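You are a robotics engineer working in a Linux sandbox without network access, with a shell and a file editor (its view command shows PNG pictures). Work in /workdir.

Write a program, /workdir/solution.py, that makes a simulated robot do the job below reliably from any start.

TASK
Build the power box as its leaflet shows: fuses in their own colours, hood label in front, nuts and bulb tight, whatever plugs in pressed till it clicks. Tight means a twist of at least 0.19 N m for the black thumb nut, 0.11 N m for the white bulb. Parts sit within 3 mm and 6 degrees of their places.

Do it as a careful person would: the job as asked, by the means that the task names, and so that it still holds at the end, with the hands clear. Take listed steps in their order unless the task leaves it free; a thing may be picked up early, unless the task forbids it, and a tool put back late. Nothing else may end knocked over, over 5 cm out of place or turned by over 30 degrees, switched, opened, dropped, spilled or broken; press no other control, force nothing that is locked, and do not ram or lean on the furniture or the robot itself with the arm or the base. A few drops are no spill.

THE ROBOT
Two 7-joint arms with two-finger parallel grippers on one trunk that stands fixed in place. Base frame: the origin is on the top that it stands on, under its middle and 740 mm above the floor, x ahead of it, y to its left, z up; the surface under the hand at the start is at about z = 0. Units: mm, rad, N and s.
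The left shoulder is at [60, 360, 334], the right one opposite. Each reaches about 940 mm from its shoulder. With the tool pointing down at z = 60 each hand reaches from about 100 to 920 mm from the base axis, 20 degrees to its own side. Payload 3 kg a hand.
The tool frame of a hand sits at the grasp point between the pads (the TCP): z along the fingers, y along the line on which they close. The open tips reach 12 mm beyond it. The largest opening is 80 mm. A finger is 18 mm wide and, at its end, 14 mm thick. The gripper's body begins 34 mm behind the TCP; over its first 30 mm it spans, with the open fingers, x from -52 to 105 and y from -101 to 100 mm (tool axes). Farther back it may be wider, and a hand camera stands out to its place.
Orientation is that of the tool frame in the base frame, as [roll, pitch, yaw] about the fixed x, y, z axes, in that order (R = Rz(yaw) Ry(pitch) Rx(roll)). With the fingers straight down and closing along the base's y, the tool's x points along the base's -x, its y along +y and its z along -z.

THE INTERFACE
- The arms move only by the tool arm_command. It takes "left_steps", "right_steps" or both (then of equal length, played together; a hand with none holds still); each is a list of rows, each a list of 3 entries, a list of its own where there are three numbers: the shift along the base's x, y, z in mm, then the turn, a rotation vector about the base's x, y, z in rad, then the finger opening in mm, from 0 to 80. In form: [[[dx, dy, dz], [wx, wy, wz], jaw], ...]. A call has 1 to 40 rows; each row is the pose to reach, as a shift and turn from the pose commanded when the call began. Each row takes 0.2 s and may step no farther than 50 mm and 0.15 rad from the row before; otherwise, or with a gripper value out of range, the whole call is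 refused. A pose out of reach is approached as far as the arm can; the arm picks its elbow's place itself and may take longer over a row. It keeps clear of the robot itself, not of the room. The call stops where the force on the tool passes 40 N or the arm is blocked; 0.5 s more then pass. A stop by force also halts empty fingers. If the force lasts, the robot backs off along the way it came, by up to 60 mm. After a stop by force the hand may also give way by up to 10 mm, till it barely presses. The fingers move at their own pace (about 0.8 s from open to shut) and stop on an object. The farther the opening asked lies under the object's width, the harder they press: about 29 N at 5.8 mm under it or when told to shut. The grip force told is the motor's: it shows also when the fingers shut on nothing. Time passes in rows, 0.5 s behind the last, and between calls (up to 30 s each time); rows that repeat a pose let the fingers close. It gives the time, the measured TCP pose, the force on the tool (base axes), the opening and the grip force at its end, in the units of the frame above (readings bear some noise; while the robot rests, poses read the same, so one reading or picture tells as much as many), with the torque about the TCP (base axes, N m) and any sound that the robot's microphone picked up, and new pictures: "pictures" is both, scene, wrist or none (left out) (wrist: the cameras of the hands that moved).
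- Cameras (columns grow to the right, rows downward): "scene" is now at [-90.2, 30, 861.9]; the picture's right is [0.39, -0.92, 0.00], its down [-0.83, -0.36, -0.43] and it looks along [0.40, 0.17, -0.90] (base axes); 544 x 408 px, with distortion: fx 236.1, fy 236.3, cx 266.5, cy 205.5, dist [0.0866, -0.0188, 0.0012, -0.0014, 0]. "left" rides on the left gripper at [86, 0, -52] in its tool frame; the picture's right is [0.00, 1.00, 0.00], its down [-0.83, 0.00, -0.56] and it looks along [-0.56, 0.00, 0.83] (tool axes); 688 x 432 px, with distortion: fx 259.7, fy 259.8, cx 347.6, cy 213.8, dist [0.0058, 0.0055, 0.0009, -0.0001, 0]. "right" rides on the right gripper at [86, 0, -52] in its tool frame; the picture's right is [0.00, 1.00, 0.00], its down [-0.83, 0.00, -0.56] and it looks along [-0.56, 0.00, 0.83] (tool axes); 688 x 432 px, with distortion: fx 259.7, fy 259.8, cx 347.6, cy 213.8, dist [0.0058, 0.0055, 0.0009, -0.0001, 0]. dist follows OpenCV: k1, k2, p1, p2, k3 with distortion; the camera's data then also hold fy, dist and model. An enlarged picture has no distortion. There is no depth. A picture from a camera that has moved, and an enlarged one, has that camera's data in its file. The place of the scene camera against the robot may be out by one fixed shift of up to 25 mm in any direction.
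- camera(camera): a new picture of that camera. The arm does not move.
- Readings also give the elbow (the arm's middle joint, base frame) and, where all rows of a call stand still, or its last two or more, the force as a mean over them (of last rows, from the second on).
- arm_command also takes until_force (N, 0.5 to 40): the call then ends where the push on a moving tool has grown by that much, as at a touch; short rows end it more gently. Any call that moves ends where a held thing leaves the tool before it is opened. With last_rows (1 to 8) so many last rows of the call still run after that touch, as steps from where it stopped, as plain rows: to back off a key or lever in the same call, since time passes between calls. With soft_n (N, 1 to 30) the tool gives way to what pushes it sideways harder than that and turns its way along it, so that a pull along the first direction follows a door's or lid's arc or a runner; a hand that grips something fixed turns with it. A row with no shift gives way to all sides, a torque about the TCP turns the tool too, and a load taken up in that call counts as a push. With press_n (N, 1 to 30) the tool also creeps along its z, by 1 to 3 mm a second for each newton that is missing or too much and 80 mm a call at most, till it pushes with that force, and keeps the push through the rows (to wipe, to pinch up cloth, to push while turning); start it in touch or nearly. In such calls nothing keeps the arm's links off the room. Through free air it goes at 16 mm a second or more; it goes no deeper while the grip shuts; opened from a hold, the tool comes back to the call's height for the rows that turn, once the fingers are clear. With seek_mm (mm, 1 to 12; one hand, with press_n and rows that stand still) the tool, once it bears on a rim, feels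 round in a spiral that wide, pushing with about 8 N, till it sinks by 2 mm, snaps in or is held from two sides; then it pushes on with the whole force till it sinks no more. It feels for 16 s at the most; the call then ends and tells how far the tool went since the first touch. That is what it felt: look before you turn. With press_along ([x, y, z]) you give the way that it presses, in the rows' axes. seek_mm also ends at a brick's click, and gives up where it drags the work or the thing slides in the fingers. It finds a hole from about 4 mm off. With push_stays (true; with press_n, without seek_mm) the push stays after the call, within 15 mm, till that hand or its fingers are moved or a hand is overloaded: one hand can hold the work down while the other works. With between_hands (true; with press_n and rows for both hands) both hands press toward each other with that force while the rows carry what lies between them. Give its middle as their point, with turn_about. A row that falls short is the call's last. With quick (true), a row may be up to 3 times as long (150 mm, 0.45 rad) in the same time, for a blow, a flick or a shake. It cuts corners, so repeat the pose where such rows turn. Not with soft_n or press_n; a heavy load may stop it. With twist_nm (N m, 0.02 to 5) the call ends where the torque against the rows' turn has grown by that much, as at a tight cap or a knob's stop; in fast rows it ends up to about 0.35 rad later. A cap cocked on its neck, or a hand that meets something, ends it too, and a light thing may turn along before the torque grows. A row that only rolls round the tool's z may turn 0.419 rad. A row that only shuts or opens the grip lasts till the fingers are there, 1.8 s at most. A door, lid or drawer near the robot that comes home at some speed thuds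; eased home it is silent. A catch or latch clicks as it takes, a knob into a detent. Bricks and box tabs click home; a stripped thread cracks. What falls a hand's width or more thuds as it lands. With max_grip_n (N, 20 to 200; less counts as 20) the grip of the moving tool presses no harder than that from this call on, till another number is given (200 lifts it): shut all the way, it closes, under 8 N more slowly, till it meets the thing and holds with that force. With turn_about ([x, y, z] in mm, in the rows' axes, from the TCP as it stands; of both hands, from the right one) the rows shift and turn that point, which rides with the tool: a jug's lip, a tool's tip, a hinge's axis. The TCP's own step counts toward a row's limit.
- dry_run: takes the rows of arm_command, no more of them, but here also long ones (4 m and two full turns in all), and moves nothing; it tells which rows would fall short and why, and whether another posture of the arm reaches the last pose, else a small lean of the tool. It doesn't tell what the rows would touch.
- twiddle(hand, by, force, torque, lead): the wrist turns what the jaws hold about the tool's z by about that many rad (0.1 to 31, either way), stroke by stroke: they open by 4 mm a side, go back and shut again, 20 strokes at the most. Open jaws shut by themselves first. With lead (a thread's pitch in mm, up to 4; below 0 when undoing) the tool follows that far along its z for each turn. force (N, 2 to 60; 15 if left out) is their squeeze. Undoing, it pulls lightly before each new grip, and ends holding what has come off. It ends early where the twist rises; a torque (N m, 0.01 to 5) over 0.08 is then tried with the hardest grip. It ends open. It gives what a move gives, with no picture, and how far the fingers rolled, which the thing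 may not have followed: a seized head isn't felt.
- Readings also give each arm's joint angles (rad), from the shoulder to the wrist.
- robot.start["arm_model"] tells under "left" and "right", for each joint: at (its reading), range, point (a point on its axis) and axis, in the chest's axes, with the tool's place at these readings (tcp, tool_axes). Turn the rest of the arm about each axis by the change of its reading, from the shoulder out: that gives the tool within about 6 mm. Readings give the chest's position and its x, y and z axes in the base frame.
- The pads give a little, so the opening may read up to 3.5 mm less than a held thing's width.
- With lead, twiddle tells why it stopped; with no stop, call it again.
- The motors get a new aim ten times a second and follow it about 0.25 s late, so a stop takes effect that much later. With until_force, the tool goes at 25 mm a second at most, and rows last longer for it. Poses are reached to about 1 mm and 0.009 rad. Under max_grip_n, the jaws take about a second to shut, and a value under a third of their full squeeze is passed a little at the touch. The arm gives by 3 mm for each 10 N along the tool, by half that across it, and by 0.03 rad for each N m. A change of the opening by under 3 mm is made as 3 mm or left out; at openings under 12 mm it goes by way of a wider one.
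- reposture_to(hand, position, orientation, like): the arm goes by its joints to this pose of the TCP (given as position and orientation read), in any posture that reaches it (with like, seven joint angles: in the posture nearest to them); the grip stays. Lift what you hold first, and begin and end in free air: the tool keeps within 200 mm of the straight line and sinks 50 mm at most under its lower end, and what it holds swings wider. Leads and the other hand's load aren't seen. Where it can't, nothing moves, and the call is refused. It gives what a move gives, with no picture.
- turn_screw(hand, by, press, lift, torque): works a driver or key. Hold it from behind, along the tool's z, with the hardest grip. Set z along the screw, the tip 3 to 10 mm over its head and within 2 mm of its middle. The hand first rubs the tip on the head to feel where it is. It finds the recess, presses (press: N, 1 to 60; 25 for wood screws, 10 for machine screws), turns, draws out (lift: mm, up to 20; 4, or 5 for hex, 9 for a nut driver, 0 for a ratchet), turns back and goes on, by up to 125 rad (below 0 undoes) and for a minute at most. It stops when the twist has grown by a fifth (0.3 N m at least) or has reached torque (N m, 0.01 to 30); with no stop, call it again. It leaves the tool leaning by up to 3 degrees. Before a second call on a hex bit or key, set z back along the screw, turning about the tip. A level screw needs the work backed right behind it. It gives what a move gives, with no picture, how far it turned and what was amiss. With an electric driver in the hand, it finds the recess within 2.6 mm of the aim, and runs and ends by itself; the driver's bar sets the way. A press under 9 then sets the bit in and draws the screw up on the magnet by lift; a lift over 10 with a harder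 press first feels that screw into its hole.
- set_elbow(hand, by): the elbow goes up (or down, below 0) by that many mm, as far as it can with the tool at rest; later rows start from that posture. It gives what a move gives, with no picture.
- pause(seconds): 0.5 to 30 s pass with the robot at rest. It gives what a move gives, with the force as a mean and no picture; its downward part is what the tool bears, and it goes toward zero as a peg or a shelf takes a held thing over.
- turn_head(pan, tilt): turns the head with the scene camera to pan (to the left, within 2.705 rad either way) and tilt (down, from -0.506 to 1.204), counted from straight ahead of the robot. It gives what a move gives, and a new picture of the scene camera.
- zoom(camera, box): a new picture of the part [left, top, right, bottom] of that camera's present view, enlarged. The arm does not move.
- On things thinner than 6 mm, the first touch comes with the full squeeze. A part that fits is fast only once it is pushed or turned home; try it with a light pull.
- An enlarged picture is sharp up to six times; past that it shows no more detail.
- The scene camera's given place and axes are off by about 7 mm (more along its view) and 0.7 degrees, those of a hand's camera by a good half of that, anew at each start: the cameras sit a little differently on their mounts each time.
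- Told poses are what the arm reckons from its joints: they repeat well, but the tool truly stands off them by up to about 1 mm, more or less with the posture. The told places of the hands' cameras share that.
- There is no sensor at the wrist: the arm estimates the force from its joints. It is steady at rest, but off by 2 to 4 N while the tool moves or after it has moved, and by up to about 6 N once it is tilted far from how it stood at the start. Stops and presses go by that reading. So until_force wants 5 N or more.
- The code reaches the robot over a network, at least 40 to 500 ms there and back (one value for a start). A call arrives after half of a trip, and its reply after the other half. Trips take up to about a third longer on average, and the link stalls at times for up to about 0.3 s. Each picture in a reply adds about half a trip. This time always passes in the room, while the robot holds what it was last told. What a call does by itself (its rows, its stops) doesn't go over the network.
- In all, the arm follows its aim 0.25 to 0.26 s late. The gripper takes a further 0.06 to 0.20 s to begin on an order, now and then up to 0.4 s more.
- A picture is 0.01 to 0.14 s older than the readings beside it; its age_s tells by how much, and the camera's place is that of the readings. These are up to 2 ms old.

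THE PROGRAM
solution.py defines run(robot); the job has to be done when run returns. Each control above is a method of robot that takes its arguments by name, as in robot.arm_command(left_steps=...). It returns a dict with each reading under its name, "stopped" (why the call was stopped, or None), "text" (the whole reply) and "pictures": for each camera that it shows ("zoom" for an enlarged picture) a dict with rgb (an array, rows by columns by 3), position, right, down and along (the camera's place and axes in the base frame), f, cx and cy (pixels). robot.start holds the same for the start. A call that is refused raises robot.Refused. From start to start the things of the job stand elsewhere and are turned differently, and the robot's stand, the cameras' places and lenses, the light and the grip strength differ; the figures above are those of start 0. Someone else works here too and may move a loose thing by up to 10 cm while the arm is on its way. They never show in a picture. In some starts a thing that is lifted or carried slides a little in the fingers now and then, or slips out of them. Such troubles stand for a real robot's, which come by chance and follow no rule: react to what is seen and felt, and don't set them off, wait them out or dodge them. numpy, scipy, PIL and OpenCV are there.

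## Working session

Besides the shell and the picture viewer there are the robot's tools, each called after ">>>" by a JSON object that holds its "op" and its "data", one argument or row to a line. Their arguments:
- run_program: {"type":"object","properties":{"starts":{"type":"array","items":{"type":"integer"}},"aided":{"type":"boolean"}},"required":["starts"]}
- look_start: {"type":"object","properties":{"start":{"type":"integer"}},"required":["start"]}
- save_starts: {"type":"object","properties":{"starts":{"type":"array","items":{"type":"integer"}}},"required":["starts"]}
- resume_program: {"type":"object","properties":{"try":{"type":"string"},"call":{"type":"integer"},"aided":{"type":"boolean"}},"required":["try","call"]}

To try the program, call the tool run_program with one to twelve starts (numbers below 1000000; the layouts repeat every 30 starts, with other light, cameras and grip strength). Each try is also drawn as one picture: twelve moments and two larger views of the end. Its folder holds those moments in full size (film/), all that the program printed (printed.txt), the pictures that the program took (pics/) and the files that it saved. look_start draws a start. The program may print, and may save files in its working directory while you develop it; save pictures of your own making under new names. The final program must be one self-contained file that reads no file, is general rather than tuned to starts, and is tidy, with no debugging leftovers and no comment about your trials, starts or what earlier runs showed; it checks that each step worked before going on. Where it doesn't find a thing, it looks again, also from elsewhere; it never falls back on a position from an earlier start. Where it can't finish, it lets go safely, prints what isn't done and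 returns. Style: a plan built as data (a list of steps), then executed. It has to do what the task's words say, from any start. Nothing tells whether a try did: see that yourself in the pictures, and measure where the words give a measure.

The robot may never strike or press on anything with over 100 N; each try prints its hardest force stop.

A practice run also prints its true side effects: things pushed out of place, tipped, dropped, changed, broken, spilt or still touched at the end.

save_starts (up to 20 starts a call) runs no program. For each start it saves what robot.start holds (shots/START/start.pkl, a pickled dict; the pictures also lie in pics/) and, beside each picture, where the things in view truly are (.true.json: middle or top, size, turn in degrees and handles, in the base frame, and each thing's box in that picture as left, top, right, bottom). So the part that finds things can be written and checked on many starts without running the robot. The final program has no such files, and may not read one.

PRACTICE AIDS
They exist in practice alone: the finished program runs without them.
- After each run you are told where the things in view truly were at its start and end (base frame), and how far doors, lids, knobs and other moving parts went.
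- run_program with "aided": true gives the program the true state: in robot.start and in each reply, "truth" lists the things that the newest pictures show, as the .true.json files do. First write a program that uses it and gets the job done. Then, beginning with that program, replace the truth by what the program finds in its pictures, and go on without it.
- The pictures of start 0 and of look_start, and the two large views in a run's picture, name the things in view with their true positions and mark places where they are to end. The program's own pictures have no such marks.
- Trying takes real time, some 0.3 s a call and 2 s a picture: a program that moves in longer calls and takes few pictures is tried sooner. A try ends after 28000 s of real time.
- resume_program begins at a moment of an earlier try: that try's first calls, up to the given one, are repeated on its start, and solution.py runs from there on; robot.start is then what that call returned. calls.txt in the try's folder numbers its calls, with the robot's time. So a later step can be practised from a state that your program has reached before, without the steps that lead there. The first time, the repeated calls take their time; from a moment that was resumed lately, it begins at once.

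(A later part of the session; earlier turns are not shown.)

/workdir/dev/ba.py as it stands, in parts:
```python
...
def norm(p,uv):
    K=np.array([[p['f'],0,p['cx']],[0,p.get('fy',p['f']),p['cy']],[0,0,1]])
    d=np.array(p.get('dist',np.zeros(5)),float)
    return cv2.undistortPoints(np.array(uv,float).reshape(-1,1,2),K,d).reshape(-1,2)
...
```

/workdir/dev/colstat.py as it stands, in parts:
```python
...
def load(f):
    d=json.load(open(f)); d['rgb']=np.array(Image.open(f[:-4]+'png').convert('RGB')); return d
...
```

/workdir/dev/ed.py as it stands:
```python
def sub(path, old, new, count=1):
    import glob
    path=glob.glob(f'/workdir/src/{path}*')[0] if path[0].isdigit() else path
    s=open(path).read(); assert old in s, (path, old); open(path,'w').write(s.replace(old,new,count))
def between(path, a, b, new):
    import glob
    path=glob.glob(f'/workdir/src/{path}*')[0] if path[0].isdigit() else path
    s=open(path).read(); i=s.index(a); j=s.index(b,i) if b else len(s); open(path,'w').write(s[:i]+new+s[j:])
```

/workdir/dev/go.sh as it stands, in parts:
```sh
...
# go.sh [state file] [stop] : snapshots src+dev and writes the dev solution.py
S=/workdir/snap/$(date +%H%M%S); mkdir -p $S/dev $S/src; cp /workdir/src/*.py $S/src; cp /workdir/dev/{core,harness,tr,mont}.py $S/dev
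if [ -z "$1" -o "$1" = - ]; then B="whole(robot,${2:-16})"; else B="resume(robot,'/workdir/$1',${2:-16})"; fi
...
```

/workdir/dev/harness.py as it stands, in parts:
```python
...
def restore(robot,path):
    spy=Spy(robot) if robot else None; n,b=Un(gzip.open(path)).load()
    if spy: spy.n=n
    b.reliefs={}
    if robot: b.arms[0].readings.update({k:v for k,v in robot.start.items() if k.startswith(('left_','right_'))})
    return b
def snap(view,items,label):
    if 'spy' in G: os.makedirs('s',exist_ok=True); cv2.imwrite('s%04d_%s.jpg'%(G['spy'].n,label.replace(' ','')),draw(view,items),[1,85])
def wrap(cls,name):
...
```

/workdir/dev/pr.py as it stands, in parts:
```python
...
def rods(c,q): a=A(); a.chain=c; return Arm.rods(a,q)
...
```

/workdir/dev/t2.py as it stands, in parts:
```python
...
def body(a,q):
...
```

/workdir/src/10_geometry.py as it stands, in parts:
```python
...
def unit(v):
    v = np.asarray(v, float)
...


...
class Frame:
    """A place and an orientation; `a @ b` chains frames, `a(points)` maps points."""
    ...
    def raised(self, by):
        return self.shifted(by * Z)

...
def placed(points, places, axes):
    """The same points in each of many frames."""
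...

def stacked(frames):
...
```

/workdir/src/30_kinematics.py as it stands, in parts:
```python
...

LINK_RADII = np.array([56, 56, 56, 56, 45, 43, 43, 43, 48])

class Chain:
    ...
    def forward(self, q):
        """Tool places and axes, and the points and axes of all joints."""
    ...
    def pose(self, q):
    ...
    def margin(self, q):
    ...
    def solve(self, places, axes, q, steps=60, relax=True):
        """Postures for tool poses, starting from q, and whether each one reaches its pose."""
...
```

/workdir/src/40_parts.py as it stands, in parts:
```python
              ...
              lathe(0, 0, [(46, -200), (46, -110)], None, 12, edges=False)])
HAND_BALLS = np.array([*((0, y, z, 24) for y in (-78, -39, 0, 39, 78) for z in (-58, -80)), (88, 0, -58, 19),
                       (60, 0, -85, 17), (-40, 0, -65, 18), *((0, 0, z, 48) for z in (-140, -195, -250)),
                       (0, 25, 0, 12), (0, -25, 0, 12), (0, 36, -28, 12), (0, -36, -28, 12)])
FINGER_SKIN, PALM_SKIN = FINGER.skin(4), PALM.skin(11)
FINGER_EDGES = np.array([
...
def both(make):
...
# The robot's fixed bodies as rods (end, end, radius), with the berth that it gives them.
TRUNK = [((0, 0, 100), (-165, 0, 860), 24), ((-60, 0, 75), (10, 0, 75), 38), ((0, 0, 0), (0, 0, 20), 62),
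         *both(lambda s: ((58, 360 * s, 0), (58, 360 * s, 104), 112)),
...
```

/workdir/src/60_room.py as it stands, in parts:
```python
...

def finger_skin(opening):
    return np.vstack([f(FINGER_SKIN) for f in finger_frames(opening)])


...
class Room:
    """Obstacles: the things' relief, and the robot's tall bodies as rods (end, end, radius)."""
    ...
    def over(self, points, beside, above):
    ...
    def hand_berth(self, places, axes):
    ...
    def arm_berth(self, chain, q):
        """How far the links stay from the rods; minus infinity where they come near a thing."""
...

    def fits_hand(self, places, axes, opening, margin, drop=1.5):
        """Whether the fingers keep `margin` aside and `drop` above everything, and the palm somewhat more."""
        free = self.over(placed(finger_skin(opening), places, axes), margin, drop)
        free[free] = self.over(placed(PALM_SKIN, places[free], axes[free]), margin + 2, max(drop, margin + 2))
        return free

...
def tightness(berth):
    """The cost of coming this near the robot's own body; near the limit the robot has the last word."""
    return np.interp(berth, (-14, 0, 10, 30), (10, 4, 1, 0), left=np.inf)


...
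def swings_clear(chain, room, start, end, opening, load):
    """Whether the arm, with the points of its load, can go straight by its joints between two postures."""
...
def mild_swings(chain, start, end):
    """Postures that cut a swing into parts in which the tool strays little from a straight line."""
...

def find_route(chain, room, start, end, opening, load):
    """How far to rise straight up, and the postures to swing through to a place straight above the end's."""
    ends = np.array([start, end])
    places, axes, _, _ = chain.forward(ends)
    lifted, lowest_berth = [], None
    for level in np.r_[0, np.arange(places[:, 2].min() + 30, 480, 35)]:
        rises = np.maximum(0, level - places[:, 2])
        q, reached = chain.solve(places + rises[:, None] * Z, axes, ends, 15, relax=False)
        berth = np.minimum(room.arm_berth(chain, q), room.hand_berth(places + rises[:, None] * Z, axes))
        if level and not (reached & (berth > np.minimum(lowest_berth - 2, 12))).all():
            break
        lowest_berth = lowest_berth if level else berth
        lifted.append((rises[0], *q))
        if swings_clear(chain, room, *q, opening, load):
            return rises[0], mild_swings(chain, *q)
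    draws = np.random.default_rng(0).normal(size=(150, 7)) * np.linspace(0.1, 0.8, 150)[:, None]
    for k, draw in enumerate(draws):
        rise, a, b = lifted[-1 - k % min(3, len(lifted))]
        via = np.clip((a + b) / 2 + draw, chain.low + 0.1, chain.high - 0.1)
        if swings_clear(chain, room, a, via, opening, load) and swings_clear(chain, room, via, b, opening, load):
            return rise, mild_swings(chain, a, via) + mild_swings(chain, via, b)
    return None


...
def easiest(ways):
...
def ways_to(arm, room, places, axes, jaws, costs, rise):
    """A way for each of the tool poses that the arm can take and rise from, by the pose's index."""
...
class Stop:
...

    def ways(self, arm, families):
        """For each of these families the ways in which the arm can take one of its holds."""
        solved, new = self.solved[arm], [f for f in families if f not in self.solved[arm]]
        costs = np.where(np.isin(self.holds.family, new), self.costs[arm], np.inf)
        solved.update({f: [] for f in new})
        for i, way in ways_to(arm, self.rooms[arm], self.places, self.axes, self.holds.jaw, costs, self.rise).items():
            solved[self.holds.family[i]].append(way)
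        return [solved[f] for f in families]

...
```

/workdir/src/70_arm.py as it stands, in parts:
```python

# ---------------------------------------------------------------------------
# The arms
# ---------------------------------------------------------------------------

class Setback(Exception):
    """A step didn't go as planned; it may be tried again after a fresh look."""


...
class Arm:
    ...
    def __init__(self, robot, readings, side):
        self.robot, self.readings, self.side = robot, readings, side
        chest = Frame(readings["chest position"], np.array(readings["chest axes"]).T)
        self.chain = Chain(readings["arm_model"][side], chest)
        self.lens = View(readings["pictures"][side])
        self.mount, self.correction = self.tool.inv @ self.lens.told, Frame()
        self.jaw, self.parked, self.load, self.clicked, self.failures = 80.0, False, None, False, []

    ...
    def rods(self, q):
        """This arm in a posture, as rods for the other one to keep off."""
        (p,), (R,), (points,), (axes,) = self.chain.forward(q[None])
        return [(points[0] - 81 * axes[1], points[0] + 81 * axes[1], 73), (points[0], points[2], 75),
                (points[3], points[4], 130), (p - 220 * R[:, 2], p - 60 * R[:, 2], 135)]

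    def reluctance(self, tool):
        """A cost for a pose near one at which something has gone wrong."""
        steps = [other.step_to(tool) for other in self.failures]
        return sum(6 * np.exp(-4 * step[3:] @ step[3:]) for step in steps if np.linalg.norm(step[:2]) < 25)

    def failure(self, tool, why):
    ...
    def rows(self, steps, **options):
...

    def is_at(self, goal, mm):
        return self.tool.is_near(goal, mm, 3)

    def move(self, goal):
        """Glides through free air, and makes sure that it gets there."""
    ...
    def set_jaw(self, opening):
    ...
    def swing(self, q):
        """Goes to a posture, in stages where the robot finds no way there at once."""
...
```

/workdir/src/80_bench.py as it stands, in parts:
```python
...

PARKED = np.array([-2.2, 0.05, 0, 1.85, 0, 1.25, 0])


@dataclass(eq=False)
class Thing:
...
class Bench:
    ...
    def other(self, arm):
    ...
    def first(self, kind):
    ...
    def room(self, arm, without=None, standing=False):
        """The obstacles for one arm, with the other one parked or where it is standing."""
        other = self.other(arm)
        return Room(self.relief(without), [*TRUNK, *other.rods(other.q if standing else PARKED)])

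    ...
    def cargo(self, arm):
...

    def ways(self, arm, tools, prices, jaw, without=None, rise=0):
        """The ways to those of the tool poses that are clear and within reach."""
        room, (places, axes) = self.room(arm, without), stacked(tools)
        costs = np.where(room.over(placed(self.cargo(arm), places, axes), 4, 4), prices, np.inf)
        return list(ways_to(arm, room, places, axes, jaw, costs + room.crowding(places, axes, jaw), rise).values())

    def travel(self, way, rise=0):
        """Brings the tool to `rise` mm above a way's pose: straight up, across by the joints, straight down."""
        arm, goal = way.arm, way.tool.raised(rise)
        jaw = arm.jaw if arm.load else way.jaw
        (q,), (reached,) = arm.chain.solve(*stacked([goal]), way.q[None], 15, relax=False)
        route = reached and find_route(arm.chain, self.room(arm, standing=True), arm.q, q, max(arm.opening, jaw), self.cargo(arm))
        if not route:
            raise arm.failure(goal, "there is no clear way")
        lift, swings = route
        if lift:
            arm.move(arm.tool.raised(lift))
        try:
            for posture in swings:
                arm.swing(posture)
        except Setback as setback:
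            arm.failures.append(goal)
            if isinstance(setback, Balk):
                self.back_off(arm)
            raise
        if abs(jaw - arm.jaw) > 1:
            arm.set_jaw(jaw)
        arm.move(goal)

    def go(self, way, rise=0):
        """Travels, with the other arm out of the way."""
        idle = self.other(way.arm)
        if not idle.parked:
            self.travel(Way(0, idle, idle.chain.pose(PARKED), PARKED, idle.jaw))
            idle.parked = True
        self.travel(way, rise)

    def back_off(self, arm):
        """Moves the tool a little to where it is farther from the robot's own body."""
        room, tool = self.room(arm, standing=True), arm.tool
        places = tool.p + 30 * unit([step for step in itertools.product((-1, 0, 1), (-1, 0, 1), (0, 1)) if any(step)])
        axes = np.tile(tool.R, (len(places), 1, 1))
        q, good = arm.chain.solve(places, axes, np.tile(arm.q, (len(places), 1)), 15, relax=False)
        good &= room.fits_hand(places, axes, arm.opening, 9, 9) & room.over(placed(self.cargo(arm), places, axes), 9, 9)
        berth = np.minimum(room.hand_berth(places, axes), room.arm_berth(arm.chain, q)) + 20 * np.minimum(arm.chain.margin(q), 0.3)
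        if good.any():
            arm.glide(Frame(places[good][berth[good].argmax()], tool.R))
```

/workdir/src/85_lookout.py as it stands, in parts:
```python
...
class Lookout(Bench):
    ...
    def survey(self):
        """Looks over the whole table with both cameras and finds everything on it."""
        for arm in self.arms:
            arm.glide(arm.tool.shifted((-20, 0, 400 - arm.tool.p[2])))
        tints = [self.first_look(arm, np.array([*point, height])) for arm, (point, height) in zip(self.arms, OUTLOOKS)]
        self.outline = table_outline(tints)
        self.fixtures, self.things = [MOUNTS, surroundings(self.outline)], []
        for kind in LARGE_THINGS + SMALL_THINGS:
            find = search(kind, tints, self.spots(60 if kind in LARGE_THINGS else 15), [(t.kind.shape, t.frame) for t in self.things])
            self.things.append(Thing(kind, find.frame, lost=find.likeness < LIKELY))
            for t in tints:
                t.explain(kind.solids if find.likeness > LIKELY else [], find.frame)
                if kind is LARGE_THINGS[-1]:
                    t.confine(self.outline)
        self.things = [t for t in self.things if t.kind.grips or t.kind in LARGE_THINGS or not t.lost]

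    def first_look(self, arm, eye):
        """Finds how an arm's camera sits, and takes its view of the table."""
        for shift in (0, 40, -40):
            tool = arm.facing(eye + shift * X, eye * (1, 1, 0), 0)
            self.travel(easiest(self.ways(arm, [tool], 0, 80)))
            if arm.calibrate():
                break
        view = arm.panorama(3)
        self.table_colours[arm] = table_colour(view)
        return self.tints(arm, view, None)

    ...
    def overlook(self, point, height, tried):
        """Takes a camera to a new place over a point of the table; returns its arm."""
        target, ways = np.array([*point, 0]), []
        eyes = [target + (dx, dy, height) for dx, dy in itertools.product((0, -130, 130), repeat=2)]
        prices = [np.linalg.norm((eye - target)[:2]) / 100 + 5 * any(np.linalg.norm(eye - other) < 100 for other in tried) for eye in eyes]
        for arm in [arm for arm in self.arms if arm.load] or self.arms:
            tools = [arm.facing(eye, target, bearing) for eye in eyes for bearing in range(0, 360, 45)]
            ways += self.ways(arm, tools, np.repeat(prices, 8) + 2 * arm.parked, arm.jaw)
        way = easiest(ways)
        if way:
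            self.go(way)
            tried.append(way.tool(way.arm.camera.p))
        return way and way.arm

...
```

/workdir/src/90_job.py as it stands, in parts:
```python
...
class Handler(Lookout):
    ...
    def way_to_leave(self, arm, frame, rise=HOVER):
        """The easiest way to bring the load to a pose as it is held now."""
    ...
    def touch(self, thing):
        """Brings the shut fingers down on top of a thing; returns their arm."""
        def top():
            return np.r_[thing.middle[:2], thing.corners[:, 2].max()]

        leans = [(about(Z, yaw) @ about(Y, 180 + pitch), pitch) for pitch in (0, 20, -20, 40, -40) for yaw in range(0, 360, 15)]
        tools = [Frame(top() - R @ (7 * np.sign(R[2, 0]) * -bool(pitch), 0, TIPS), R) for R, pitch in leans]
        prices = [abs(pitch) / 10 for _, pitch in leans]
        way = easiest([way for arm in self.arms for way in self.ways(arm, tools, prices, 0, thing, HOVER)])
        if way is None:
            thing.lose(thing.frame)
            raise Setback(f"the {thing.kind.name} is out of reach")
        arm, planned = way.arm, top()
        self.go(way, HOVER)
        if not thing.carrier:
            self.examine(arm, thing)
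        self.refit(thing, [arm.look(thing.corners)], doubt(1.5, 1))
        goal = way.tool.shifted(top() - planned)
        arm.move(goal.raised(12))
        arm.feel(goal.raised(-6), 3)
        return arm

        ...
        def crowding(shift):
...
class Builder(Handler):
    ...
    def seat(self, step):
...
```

```bash
cd /workdir/dev; cat > e1.py <<'E'
from ed import *
sub('30',"LINK_RADII = np.array([56, 56, 56, 56, 45, 43, 43, 43, 48])","LINK_RADII = np.array([56, 56, 56, 44, 44, 44, 43, 52, 49])")
between('40',"HAND_BALLS =","FINGER_SKIN, PALM_SKIN",'''HAND_BALLS = np.array([*((0, y, z, 21) for y in (-80, -40, 0, 40, 80) for z in (-53, -93)), (91, 0, -65, 15),
                       (57, 0, -86, 19), (-27, 0, -62, 28), *((0, 0, z, 44) for z in (-138, -195, -245)),
                       (0, 29, 6, 8), (0, -29, 6, 8), (0, 34, -28, 12), (0, -34, -28, 12)])
''')
between('40',"TRUNK = [",None,'''TRUNK = [((3, 0, 100), (-175, 0, 860), 21), ((-60, 0, 75), (10, 0, 75), 38), ((0, 0, 0), (0, 0, 20), 62),
         *both(lambda s: ((59, 360 * s, 0), (59, 360 * s, 102), 112)),
         *both(lambda s: ((60, 360 * s, 140), (60, 360 * s, 334), 68))]
''')
between('70',"        return [(points[0] - 81 * axes[1]","    def reluctance",'''        shoulder, aside = points[0], self.chain.hand * axes[1]
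        return [(shoulder - 97 * aside - 17 * Z, shoulder + 77 * aside, 75), (shoulder + 33 * aside, points[2], 69),
                (shoulder - 9 * aside - 154 * Z, shoulder - 77 * aside - 16 * Z, 78),
                (points[3], points[4], 130), (p - 220 * R[:, 2], p - 60 * R[:, 2], 135)]

''')
sub('60',"return np.interp(berth, (-14, 0, 10, 30), (10, 4, 1, 0), left=np.inf)","return np.interp(berth, (-8, 0, 7, 14, 30), (13, 7, 2, 0.6, 0), left=np.inf)")
sub('60','''    def fits_hand(self''','''    def openness(self, chain, q):
        """Not below zero where the robot's own planner accepts a posture: well off its body, the elbow not quite folded."""
        berth = np.minimum(self.arm_berth(chain, q), self.hand_berth(*chain.forward(q)[:2]))
        return np.minimum(berth - 20, 250 * (chain.high[3] - 0.3 - q[:, 3])), berth

    def fits_hand(self''')
between('60',"def find_route","# ---------------------------------------------------------------------------\n# Choosing grasps",'''def climb(chain, room, q, opening, load):
    """The postures by which the tool gets up and into the open without turning, in short steps."""
    def merit(places, q):
        openness, berth = room.openness(chain, q)
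        return places[:, 2] + 3 * np.minimum(openness, 0), berth

    tool, path = chain.pose(q), [q]
    axes, ((best,), (berth,)) = np.tile(tool.R, (len(STEPS), 1, 1)), merit(tool.p[None], q[None])
    while tool.p[2] < 450 and len(path) < 30:
        places = tool.p + STEPS
        q, good = chain.solve(places, axes, np.tile(path[-1], (len(STEPS), 1)), 8, relax=False)
        merits, berths = merit(places, q)
        good &= (chain.margin(q) > 0.03) & (berths > min(berth - 1, 12))
        for between in (places[1:], tool.p + STEPS[1:] / 2):
            good[1:] &= room.fits_hand(between, axes[1:], opening, 4, 4) & room.over(placed(load, between, axes[1:]), 4, 4)
        k = np.where(good, merits, -np.inf).argmax()
        if not good[k] or merits[k] < best + 1:
            break
        tool, best, berth = Frame(places[k], tool.R), merits[k], berths[k]
        path.append(q[k])
    return np.array(path)


def find_route(chain, room, start, end, opening, load):
    """A route between two postures: the tool's places on the way up, postures to swing through, and places on the way down."""
    def route(i, j, *vias):
        corners = [paths[0][i], *vias, paths[1][j]]
        legs = list(zip(corners, corners[1:]))
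        return all(swings_clear(chain, room, *leg, opening, load) for leg in legs) and (
            places[0][1:i + 1], [q for leg in legs for q in mild_swings(chain, *leg)], places[1][:j + 1][::-1])

    def first_open(side, level):
        return min([len(paths[side]) - 1, *np.flatnonzero(is_open[side] & (places[side][:, 2] > level))])

    paths = [climb(chain, room, q, opening, load) for q in (start, end)]
    places, is_open = [chain.forward(path)[0] for path in paths], [room.openness(chain, path)[0] >= 0 for path in paths]
    pairs = sorted({(first_open(0, level), first_open(1, level)) for level in range(0, 480, 30)})
    draws = np.random.default_rng(0).normal(size=(200, 7)) * np.linspace(0.1, 0.9, 200)[:, None]
    detours = [(i, j, np.clip((paths[0][i] + paths[1][j]) / 2 + draw, chain.low + 0.1, chain.high - 0.3))
               for (i, j), draw in zip(itertools.cycle(pairs[-3:]), draws)]
    return next(filter(None, (route(*option) for option in pairs + detours)), None)


''')
sub('60','''def finger_skin(''','''STEPS = 30 * unit([step for step in itertools.product((0, -1, 1), (0, -1, 1), (1, 0)) if any(step)])


def finger_skin(''')
sub('70','''    def is_at(self''','''    def follow(self, places):
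        """Moves the tool through places that lie close together, without turning it."""
        if len(places):
            stopped = self.rows([np.r_[place - self.tool.p, 0, 0, 0] for place in places])
            if stopped or np.linalg.norm(self.tool.p - places[-1]) > 12:
                raise Setback("the arm didn't get where it was sent")

    def is_at(self''')
between('80',"    def ways(self, arm","    def back_off",'''    def ways(self, arm, tools, prices, jaw, without=None, rise=0):
        """The ways to those of the tool poses that are clear and within reach, by their index."""
        room, (places, axes) = self.room(arm, without), stacked(tools)
        costs = np.where(room.over(placed(self.cargo(arm), places, axes), 4, 4), prices, np.inf)
        return ways_to(arm, room, places, axes, jaw, costs + room.crowding(places, axes, jaw), rise)

    def travel(self, way, rise=0):
        """Brings the tool to `rise` mm above a way's pose: up into the open, across by the joints, and down."""
        arm, goal = way.arm, way.tool.raised(rise)
        jaw = arm.jaw if arm.load else way.jaw
        (q,), (reached,) = arm.chain.solve(*stacked([goal]), way.q[None], 15, relax=False)
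        route = reached and find_route(arm.chain, self.room(arm, standing=True), arm.q, q, max(arm.opening, jaw), self.cargo(arm))
        if not route:
            raise arm.failure(goal, "there is no clear way")
        up, swings, down = route
        try:
            arm.follow(up)
            for posture in swings:
                arm.swing(posture)
            if abs(jaw - arm.jaw) > 1:
                arm.set_jaw(jaw)
            arm.follow(down[1:-1])
        except Setback as setback:
            arm.failures.append(goal)
            if isinstance(setback, Balk):
                self.back_off(arm)
            raise
        arm.move(goal)

    def go(self, way, rise=0):
        """Travels, with the other arm out of the way."""
        idle = self.other(way.arm)
        if not idle.parked:
            self.travel(Way(0, idle, idle.chain.pose(idle.parking), idle.parking, idle.jaw))
            idle.parked = True
        self.travel(way, rise)

''')
between('80',"        room, tool = self.room(arm, standing=True), arm.tool",None,'''        path = climb(arm.chain, self.room(arm, standing=True), arm.q, arm.opening, self.cargo(arm))
        arm.follow(arm.chain.forward(path)[0][1:3])
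''')
sub('80','"""Moves the tool a little to where it is farther from the robot\'s own body."""','"""Moves the tool a little toward the open."""')
sub('80',"other.q if standing else PARKED","other.q if standing else other.parking")
sub('80',"PARKED = np.array([-2.2, 0.05, 0, 1.85, 0, 1.25, 0])\n\n\n","")
sub('80',"# ---------------------------------------------------------------------------\n\n@dataclass(eq=False)","# ---------------------------------------------------------------------------\n\n@dataclass(eq=False)")
sub('70','''class Setback(''','''PARKINGS = np.array([(heading, 0.05, 0, 1.85, 0, 1.25, 0) for heading in (-2.2, -2.4, -2.6)])


class Setback(''')
sub('70',"        self.jaw, self.parked, self.load, self.clicked, self.failures = 80.0, False, None, False, []","        self.parking, self.parked = PARKINGS[0], False\n        self.jaw, self.load, self.clicked, self.failures = 80.0, None, False, []")
sub('70','''    def reluctance(''','''    def choose_parking(self, workplace):
        """Will wait in the posture that leaves the most room above these points."""
        self.parking = max(PARKINGS, key=lambda q: min(Room(None, self.rods(q)).berth(workplace[None] + 200 * Z)[0], 150))

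    def reluctance(''')
sub('85',"        self.things = [t for t in self.things if t.kind.grips or t.kind in LARGE_THINGS or not t.lost]\n","""        self.things = [t for t in self.things if t.kind.grips or t.kind in LARGE_THINGS or not t.lost]
        for arm in self.arms:
            arm.choose_parking(self.first(CHASSIS).corners)
""")
sub('85',"self.travel(easiest(self.ways(arm, [tool], 0, 80)))","self.travel(self.ways(arm, [tool], 0, 80)[0])")
sub('85',"ways += self.ways(arm, tools, np.repeat(prices, 8) + 2 * arm.parked, arm.jaw)","ways += self.ways(arm, tools, np.repeat(prices, 8) + 2 * arm.parked, arm.jaw).values()")
sub('90',"self.ways(arm, tools, prices, 0, thing, HOVER)])","self.ways(arm, tools, prices, 0, thing, HOVER).values()])")
E
python e1.py; python - <<'E'
import sys; sys.path.insert(0,'/workdir/dev')
from ed import *
sub('/workdir/dev/harness.py',"    b.reliefs={}\n","    b.reliefs={}\n    for a in b.arms:\n        if not hasattr(a,'parking'):\n            a.choose_parking(b.first(CHASSIS).corners); a.parked&=a.parking[0]==-2.2\n")
E
cat > t.py <<'E'
from harness import *
import time
for run,st in(('125','0151'),('127','0203'),('138','0363'),('123','0395'),('121','0406')):
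    fs=sorted(glob.glob(f'/workdir/runs/040_start{run}/state_*.pkl')); f=min(fs,key=lambda f:abs(int(f[-8:-4])-int(st)))
    b=restore(None,f); step=PLAN[len(b.built)]; print(run,f[-8:-4],step.name,[a.parking[0] for a in b.arms],[a.load and a.load.kind.name for a in b.arms])
    for arm in b.arms:
        if arm.load:
            w=b.way_to_leave(arm,b.seat(step),step.rise); print(' way',w and (round(w.cost,1),w.tool))
            if w:
                t=time.time(); (q,),_=arm.chain.solve(*stacked([w.tool.raised(step.rise)]),w.q[None],15,relax=False)
                r=find_route(arm.chain,b.room(arm),arm.q,q,arm.opening,b.cargo(arm)); print(' ',round(time.time()-t,2),r and (np.round(r[0]).tolist(),len(r[1]),np.round(r[2]).tolist()))
E
python t.py
```

```text
125 0153 cell 4 into its well [np.float64(-2.2), np.float64(-2.2)] [None, 'cell']
 way (np.float64(25.7), [122.7 -73.9  75.5] [ 137.9   -0.4 -179.6])
  0.67 ([[294.0, -421.0, 132.0], [312.0, -404.0, 149.0]], 4, [[123.0, -10.0, 391.0], [123.0, -10.0, 361.0], [123.0, -10.0, 331.0], [123.0, -10.0, 301.0], [123.0, -10.0, 271.0], [123.0, -10.0, 241.0], [123.0, -31.0, 219.0], [123.0, -53.0, 198.0], [123.0, -74.0, 177.0]])
127 0201 cell 6 into its well [np.float64(-2.2), np.float64(-2.2)] [None, 'cell']
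 way (np.float64(27.2), [197.5 -97.5  73.2] [-116.2  -30.1 -176.9])
  0.56 ([], 3, [[198.0, -98.0, 445.0], [198.0, -98.0, 415.0], [198.0, -98.0, 385.0], [198.0, -98.0, 355.0], [198.0, -98.0, 325.0], [198.0, -98.0, 295.0], [198.0, -98.0, 265.0], [198.0, -98.0, 235.0], [198.0, -98.0, 205.0], [198.0, -98.0, 175.0]])
138 0363 relay into its socket [np.float64(-2.4), np.float64(-2.2)] [None, None]
123 0395 thumb nut 1 onto its stud [np.float64(-2.6), np.float64(-2.2)] [None, 'thumb nut']
 way (np.float64(4.3), [258.4 396.7 103.8] [119.1   0.1 180. ])
  0.24 ([[300.0, 52.0, 95.0], [300.0, 52.0, 125.0], [300.0, 52.0, 155.0], [300.0, 52.0, 185.0], [300.0, 52.0, 215.0], [300.0, 52.0, 245.0], [300.0, 52.0, 275.0], [300.0, 52.0, 305.0], [300.0, 52.0, 335.0], [300.0, 52.0, 365.0], [300.0, 52.0, 395.0], [300.0, 52.0, 425.0], [300.0, 52.0, 455.0]], 2, [[258.0, 291.0, 470.0], [258.0, 312.0, 449.0], [258.0, 333.0, 427.0], [258.0, 333.0, 397.0], [258.0, 354.0, 376.0], [258.0, 354.0, 346.0], [258.0, 375.0, 325.0], [258.0, 375.0, 295.0], [258.0, 375.0, 265.0], [258.0, 375.0, 235.0], [258.0, 397.0, 214.0], [258.0, 397.0, 184.0], [258.0, 397.0, 154.0]])
121 0406 charger board into its slot [np.float64(-2.2), np.float64(-2.2)] [None, 'charger board']
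 way None
```

```bash
cd /workdir && wc -l src/*.py && cat src/60_room.py
```

```text
   247 src/10_geometry.py
   185 src/20_view.py
    86 src/30_kinematics.py
   233 src/40_parts.py
   236 src/50_search.py
   314 src/60_room.py
   236 src/70_arm.py
   124 src/80_bench.py
   157 src/85_lookout.py
   443 src/90_job.py
  2261 total


# ---------------------------------------------------------------------------
# Keeping clear
# ---------------------------------------------------------------------------

STEPS = 30 * unit([step for step in itertools.product((0, -1, 1), (0, -1, 1), (1, 0)) if any(step)])


def finger_skin(opening):
    return np.vstack([f(FINGER_SKIN) for f in finger_frames(opening)])


class Relief:
    """Things as maps of their heights."""

    CORNER, SIZE = np.array([-400, -1000]), (2000, 1400)

    def __init__(self, items):
        self.maps, self.outlines = {}, []
        for kind, frame in items:
            for solid in (s for s in kind.solids if not s.mark):
                rings = frame(solid.rings)
                for layer in zip(rings[:-1], rings[1:]):
                    points = np.vstack(layer)
                    hull = cv2.convexHull(np.round((points[:, :2] - self.CORNER) * 16).astype(np.int32))
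                    self.outlines.append((10 * points[:, 2].max(), hull))
        self.outlines.sort(key=lambda outline: outline[0])

    def heights(self, points, margin):
        """The greatest height within `margin` of each point's place."""
        if margin not in self.maps:
            self.maps[margin] = grid = np.zeros(self.SIZE, np.uint16)
            for top, hull in self.outlines:
                cv2.fillConvexPoly(grid, hull, top, shift=4)
                cv2.polylines(grid, [hull], True, top, max(1, int(2 * margin - 1)), shift=4)
        cells = np.clip(points[..., :2] - self.CORNER + 0.5, 0, np.array(self.SIZE[::-1]) - 1).astype(int)
        return self.maps[margin][cells[..., 1], cells[..., 0]] / 10


@dataclass
class Room:
    """Obstacles: the things' relief, and the robot's tall bodies as rods (end, end, radius)."""
    relief: Relief
    rods: list

    def over(self, points, beside, above):
        return (points[..., 2] - self.relief.heights(points, beside) > above).all(-1)

    def berth(self, points, radii=0):
        """For each set of balls, how far it stays from the rods."""
        gap = np.full(len(points), np.inf)
        for a, b, radius in self.rods:
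            offsets, span = points - a, np.subtract(b, a)
            along = offsets @ span
            share = np.clip(along / (span @ span), 0, 1)
            squares = np.einsum("nij,nij->ni", offsets, offsets) + share * (share * (span @ span) - 2 * along)
            gap = np.minimum(gap, (np.sqrt(np.abs(squares)) - radii).min(1) - radius)
        return gap

    def hand_berth(self, places, axes):
        return self.berth(placed(HAND_BALLS[:, :3], places, axes), HAND_BALLS[:, 3])

    def arm_berth(self, chain, q):
        """How far the links stay from the rods; minus infinity where they come near a thing."""
        balls = chain.balls(q)
        return np.where(self.over(balls, 62, 62), self.berth(balls[:, 3:], LINK_RADII[3:]), -np.inf)

    def openness(self, chain, q):
        """Not below zero where the robot's own planner accepts a posture: well off its body, the elbow not quite folded."""
        berth = np.minimum(self.arm_berth(chain, q), self.hand_berth(*chain.forward(q)[:2]))
        return np.minimum(berth - 20, 250 * (chain.high[3] - 0.3 - q[:, 3])), berth

    def fits_hand(self, places, axes, opening, margin, drop=1.5):
        """Whether the fingers keep `margin` aside and `drop` above everything, and the palm somewhat more."""
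        free = self.over(placed(finger_skin(opening), places, axes), margin, drop)
        free[free] = self.over(placed(PALM_SKIN, places[free], axes[free]), margin + 2, max(drop, margin + 2))
        return free

    def crowding(self, places, axes, opening):
        """A cost for each pose of the hand: nothing with ample room, infinite where it would touch."""
        cost, tight = np.full(len(places), np.inf), tightness(self.hand_berth(places, axes))
        left = np.flatnonzero(np.isfinite(tight))
        for margin, price in ((1.5, 3.0), (4, 1.0), (9, 0.3), (16, 0.0)):
            left = left[self.fits_hand(places[left], axes[left], opening, margin)]
            cost[left] = price
        return cost + tight


def tightness(berth):
    """The cost of coming this near the robot's own body; near the limit the robot has the last word."""
    return np.interp(berth, (-8, 0, 7, 14, 30), (13, 7, 2, 0.6, 0), left=np.inf)


def postures(chain, room, places, axes, rise=0.0):
    """The least awkward clear posture for each tool pose, from which the tool can also rise, and its cost."""
    best, cost = np.zeros((len(places), 7)), np.full(len(places), np.inf)
    for swings in ((0,), (1, -1), (1.9, -1.9)):
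        todo = np.flatnonzero((cost > 0.8) & (np.linalg.norm(places - chain.shoulder, axis=1) < 960))
        if len(todo) == 0:
            break
        index = np.tile(todo, len(swings))
        q = np.vstack([chain.seeds(places[todo], axes[todo], swing) for swing in swings])
        q, good = chain.solve(places[index], axes[index], q, 45)
        berth = room.arm_berth(chain, q)
        good &= chain.margin(q) > 0.08
        if rise and good.any():
            raised = places[index[good]] + rise * Z, axes[index[good]]
            above, reached = chain.solve(*raised, q[good], 12, relax=False)
            berth[good] = np.minimum.reduce([berth[good], room.arm_berth(chain, above), room.hand_berth(*raised) + 6])
            good[good] = reached & (chain.margin(above) > 0.05)
        for i, posture, strain in zip(index[good], q[good], (chain.strain(q)[0] + tightness(berth))[good]):
            if strain < cost[i]:
                best[i], cost[i] = posture, strain
    return best, cost


def swings_clear(chain, room, start, end, opening, load):
    """Whether the arm, with the points of its load, can go straight by its joints between two postures."""
    q = start + np.linspace(0, 1, 5 + int(np.abs(end - start).max() / 0.035))[:, None] * (end - start)
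    places, axes, _, _ = chain.forward(q)
    cargo = placed(load, places, axes)
    berth = np.minimum.reduce([room.arm_berth(chain, q), room.hand_berth(places, axes), room.berth(cargo) + 10])
    gone = np.abs(q - start).max(1), np.abs(q - end).max(1)
    if (berth < np.minimum.reduce([np.full(len(q), 20), berth[0] - 2 + 30 * gone[0], berth[-1] - 2 + 30 * gone[1]])).any():
        return False
    return berth.min() > -20 and all(
        room.fits_hand(places[some], axes[some], opening, margin, margin).all() and room.over(cargo[some], margin, margin).all()
        for some, margin in ((slice(None), 4), (np.minimum(*gone) > 0.12, 16)))


def mild_swings(chain, start, end):
    """Postures that cut a swing into parts in which the tool strays little from a straight line."""
    places = chain.forward(start + np.linspace(0, 1, 15)[:, None] * (end - start))[0]
    line = places[0] + np.linspace(0, 1, 15)[:, None] * (places[-1] - places[0])
    if np.linalg.norm(places - line, axis=1).max() < 140 and places[:, 2].min() > line[:, 2].min() - 30:
        return [end]
    return mild_swings(chain, start, (start + end) / 2) + mild_swings(chain, (start + end) / 2, end)


def climb(chain, room, q, opening, load):
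    """The postures by which the tool gets up and into the open without turning, in short steps."""
    def merit(places, q):
        openness, berth = room.openness(chain, q)
        return places[:, 2] + 3 * np.minimum(openness, 0), berth

    tool, path = chain.pose(q), [q]
    axes, ((best,), (berth,)) = np.tile(tool.R, (len(STEPS), 1, 1)), merit(tool.p[None], q[None])
    while tool.p[2] < 450 and len(path) < 30:
        places = tool.p + STEPS
        q, good = chain.solve(places, axes, np.tile(path[-1], (len(STEPS), 1)), 8, relax=False)
        merits, berths = merit(places, q)
        good &= (chain.margin(q) > 0.03) & (berths > min(berth - 1, 12))
        for between in (places[1:], tool.p + STEPS[1:] / 2):
            good[1:] &= room.fits_hand(between, axes[1:], opening, 4, 4) & room.over(placed(load, between, axes[1:]), 4, 4)
        k = np.where(good, merits, -np.inf).argmax()
        if not good[k] or merits[k] < best + 1:
            break
        tool, best, berth = Frame(places[k], tool.R), merits[k], berths[k]
        path.append(q[k])


def find_route(chain, room, start, end, opening, load):
    """A route between two postures: the tool's places on the way up, postures to swing through, and places on the way down."""
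    def route(i, j, *vias):
        corners = [paths[0][i], *vias, paths[1][j]]
        legs = list(zip(corners, corners[1:]))
        return all(swings_clear(chain, room, *leg, opening, load) for leg in legs) and (
            places[0][1:i + 1], [q for leg in legs for q in mild_swings(chain, *leg)], places[1][:j + 1][::-1])

    def first_open(side, level):
        return min([len(paths[side]) - 1, *np.flatnonzero(is_open[side] & (places[side][:, 2] > level))])

    paths = [climb(chain, room, q, opening, load) for q in (start, end)]
    places, is_open = [chain.forward(path)[0] for path in paths], [room.openness(chain, path)[0] >= 0 for path in paths]
    pairs = sorted({(first_open(0, level), first_open(1, level)) for level in range(0, 480, 30)})
    draws = np.random.default_rng(0).normal(size=(200, 7)) * np.linspace(0.1, 0.9, 200)[:, None]
    detours = [(i, j, np.clip((paths[0][i] + paths[1][j]) / 2 + draw, chain.low + 0.1, chain.high - 0.3))
               for (i, j), draw in zip(itertools.cycle(pairs[-3:]), draws)]
    return next(filter(None, (route(*option) for option in pairs + detours)), None)


# ---------------------------------------------------------------------------
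# Choosing grasps
# ---------------------------------------------------------------------------

JAW_ROOM = 6
HOVER = 50


def possible_holds(kind, slanted):
    """Yields (tool frame within the part's, opening, price) for the holds from above, and those at a slant if asked."""
    for rank, grip in enumerate(kind.grips):
        stations = [(0, 0, grip.height, 0, 0.0)] + [
            (pitch, roll, height, depth, 3 + abs(pitch) / 60 + abs(roll) / 40 + 0.3 * k + depth / 5)
            for pitch in np.arange(-172.5, 181, 7.5) for roll in grip.rolls
            for k, height in enumerate(grip.slanted) for depth in grip.depths if slanted]
        for (pitch, roll, height, depth, price), flip in itertools.product(stations, (0, 180)[:1 + kind.symmetry % 2]):
            R = about(Z, grip.across + 90 + flip) @ about(Y, 180 + pitch) @ about(Z, roll)
            hold = Frame(height * Z - depth * R[:, 2], R)
            if PALM.gaps(hold.inv(kind.skin)).min() > 3 and kind.shape.gaps(hold(finger_skin(grip.width + 3))).min() > 1:
                yield hold, grip.width + JAW_ROOM, price + 1.2 * rank


class Holds:
    """Holds on a kind of part, each with all those that differ from it only by the part's symmetry.

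    Within such a family, one hold may end a transfer that another one began."""

    def __init__(self, kind, holds):
        frames, jaws, prices = zip(*holds)
        self.kind, self.price = kind, np.array(prices)
        self.places, self.axes = stacked([spin @ hold for hold in frames for spin in kind.spins])
        self.family = np.arange(len(self.places)) // kind.symmetry
        self.jaw = np.array(jaws)[self.family]


@dataclass
class Way:
    """A pose of one arm's tool, with the posture for it and the opening of the jaws."""
    cost: float
    arm: "Arm"
    tool: Frame
    q: np.ndarray
    jaw: float

    @property
    def effort(self):
        """Its cost with that of getting there."""
        return self.cost + 0.05 * np.abs(self.q - self.arm.q).max() + 0.3 * self.arm.parked


def easiest(ways):
    return min(ways, key=lambda way: way.effort, default=None)


def ways_to(arm, room, places, axes, jaws, costs, rise):
    """A way for each of the tool poses that the arm can take and rise from, by the pose's index."""
    index = np.flatnonzero(np.isfinite(costs))
    ways = {}
    for i, q, strain in zip(index, *postures(arm.chain, room, places[index], axes[index], rise)):
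        if np.isfinite(strain):
            tool = Frame(places[i], axes[i])
            ways[i] = Way(costs[i] + strain + arm.reluctance(tool), arm, tool, q, np.broadcast_to(jaws, len(costs))[i])
    return ways


class Stop:
    """A part at one pose, and the holds that each arm can take on it there."""

    def __init__(self, holds, frame, rooms, rise=HOVER):
        kind, frame = holds.kind, holds.kind.plain(frame)
        self.holds, self.rooms, self.rise = holds, rooms, rise
        self.places, self.axes = frame(holds.places), frame.R @ holds.axes
        usable = (np.abs(self.axes[:, 2, 1]) < (0.17 if kind.symmetry == ROUND else 0.6)) & (self.axes[:, 2, 2] < -0.2)
        self.costs, self.solved = {}, {arm: {} for arm in rooms}
        for arm, room in rooms.items():
            self.costs[arm] = cost = np.full(len(usable), np.inf)
            near = usable & (np.linalg.norm(self.places - arm.chain.shoulder, axis=1) < 960)
            for jaw in np.unique(holds.jaw[near]):
                some = near & (holds.jaw == jaw)
                cost[some] = room.crowding(self.places[some], self.axes[some], jaw)
            eyes = self.places[near] + self.axes[near] @ arm.camera.p + 25 * Z
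            cost[near] += ~room.over(np.linspace(frame(kind.middle), eyes, 12, axis=1)[:, 2:], 1.5, 0)
            cost += 1 + self.axes[:, 2, 2]

    def family_costs(self, arm):
        return self.costs[arm].reshape(len(self.holds.price), -1).min(1)

    def ways(self, arm, families):
        """For each of these families the ways in which the arm can take one of its holds."""
        solved, new = self.solved[arm], [f for f in families if f not in self.solved[arm]]
        costs = np.where(np.isin(self.holds.family, new), self.costs[arm], np.inf)
        solved.update({f: [] for f in new})
        for i, way in ways_to(arm, self.rooms[arm], self.places, self.axes, self.holds.jaw, costs, self.rise).items():
            solved[self.holds.family[i]].append(way)
        return [solved[f] for f in families]

    def all_ways(self):
        return [way for arm in self.rooms for ways in self.ways(arm, range(len(self.holds.price))) for way in ways]


def stops(kind, frame, rooms, rise=HOVER):
    """The stops at a pose by level, made when first needed: 0 with the holds from above, 1 with all holds."""
    return cache(lambda level: Stop(kind.holds[level], frame, rooms, rise))


@dataclass
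class Transfer:
    cost: float = np.inf
    take: Way = None
    leave: Way = None


def best_transfer(starts, ends, bound=np.inf):
    """The cheapest transfer between the stops at two poses, if it costs less than the bound."""
    best = Transfer()
    for level in (0, 1):
        if level and min(best.cost, bound) < 4:
            break
        start, end = starts(level), ends(level)
        for arm in start.rooms:
            floor = start.holds.price + start.family_costs(arm) + end.family_costs(arm)
            order = np.argsort(floor)[:np.isfinite(floor).sum()]
            for families in np.split(order, range(24, len(order), 24)):
                if len(families) == 0 or floor[families[0]] > min(best.cost, bound) - 0.5:
                    break
                for f, takes, leaves in zip(families, start.ways(arm, families), end.ways(arm, families)):
                    for take, leave in itertools.product(takes, leaves):
                        cost = start.holds.price[f] + take.effort + leave.cost + 0.1 * np.abs(take.q - leave.q).max()
                        if cost < min(best.cost, bound):
                            best = Transfer(cost, take, leave)
    return best
```

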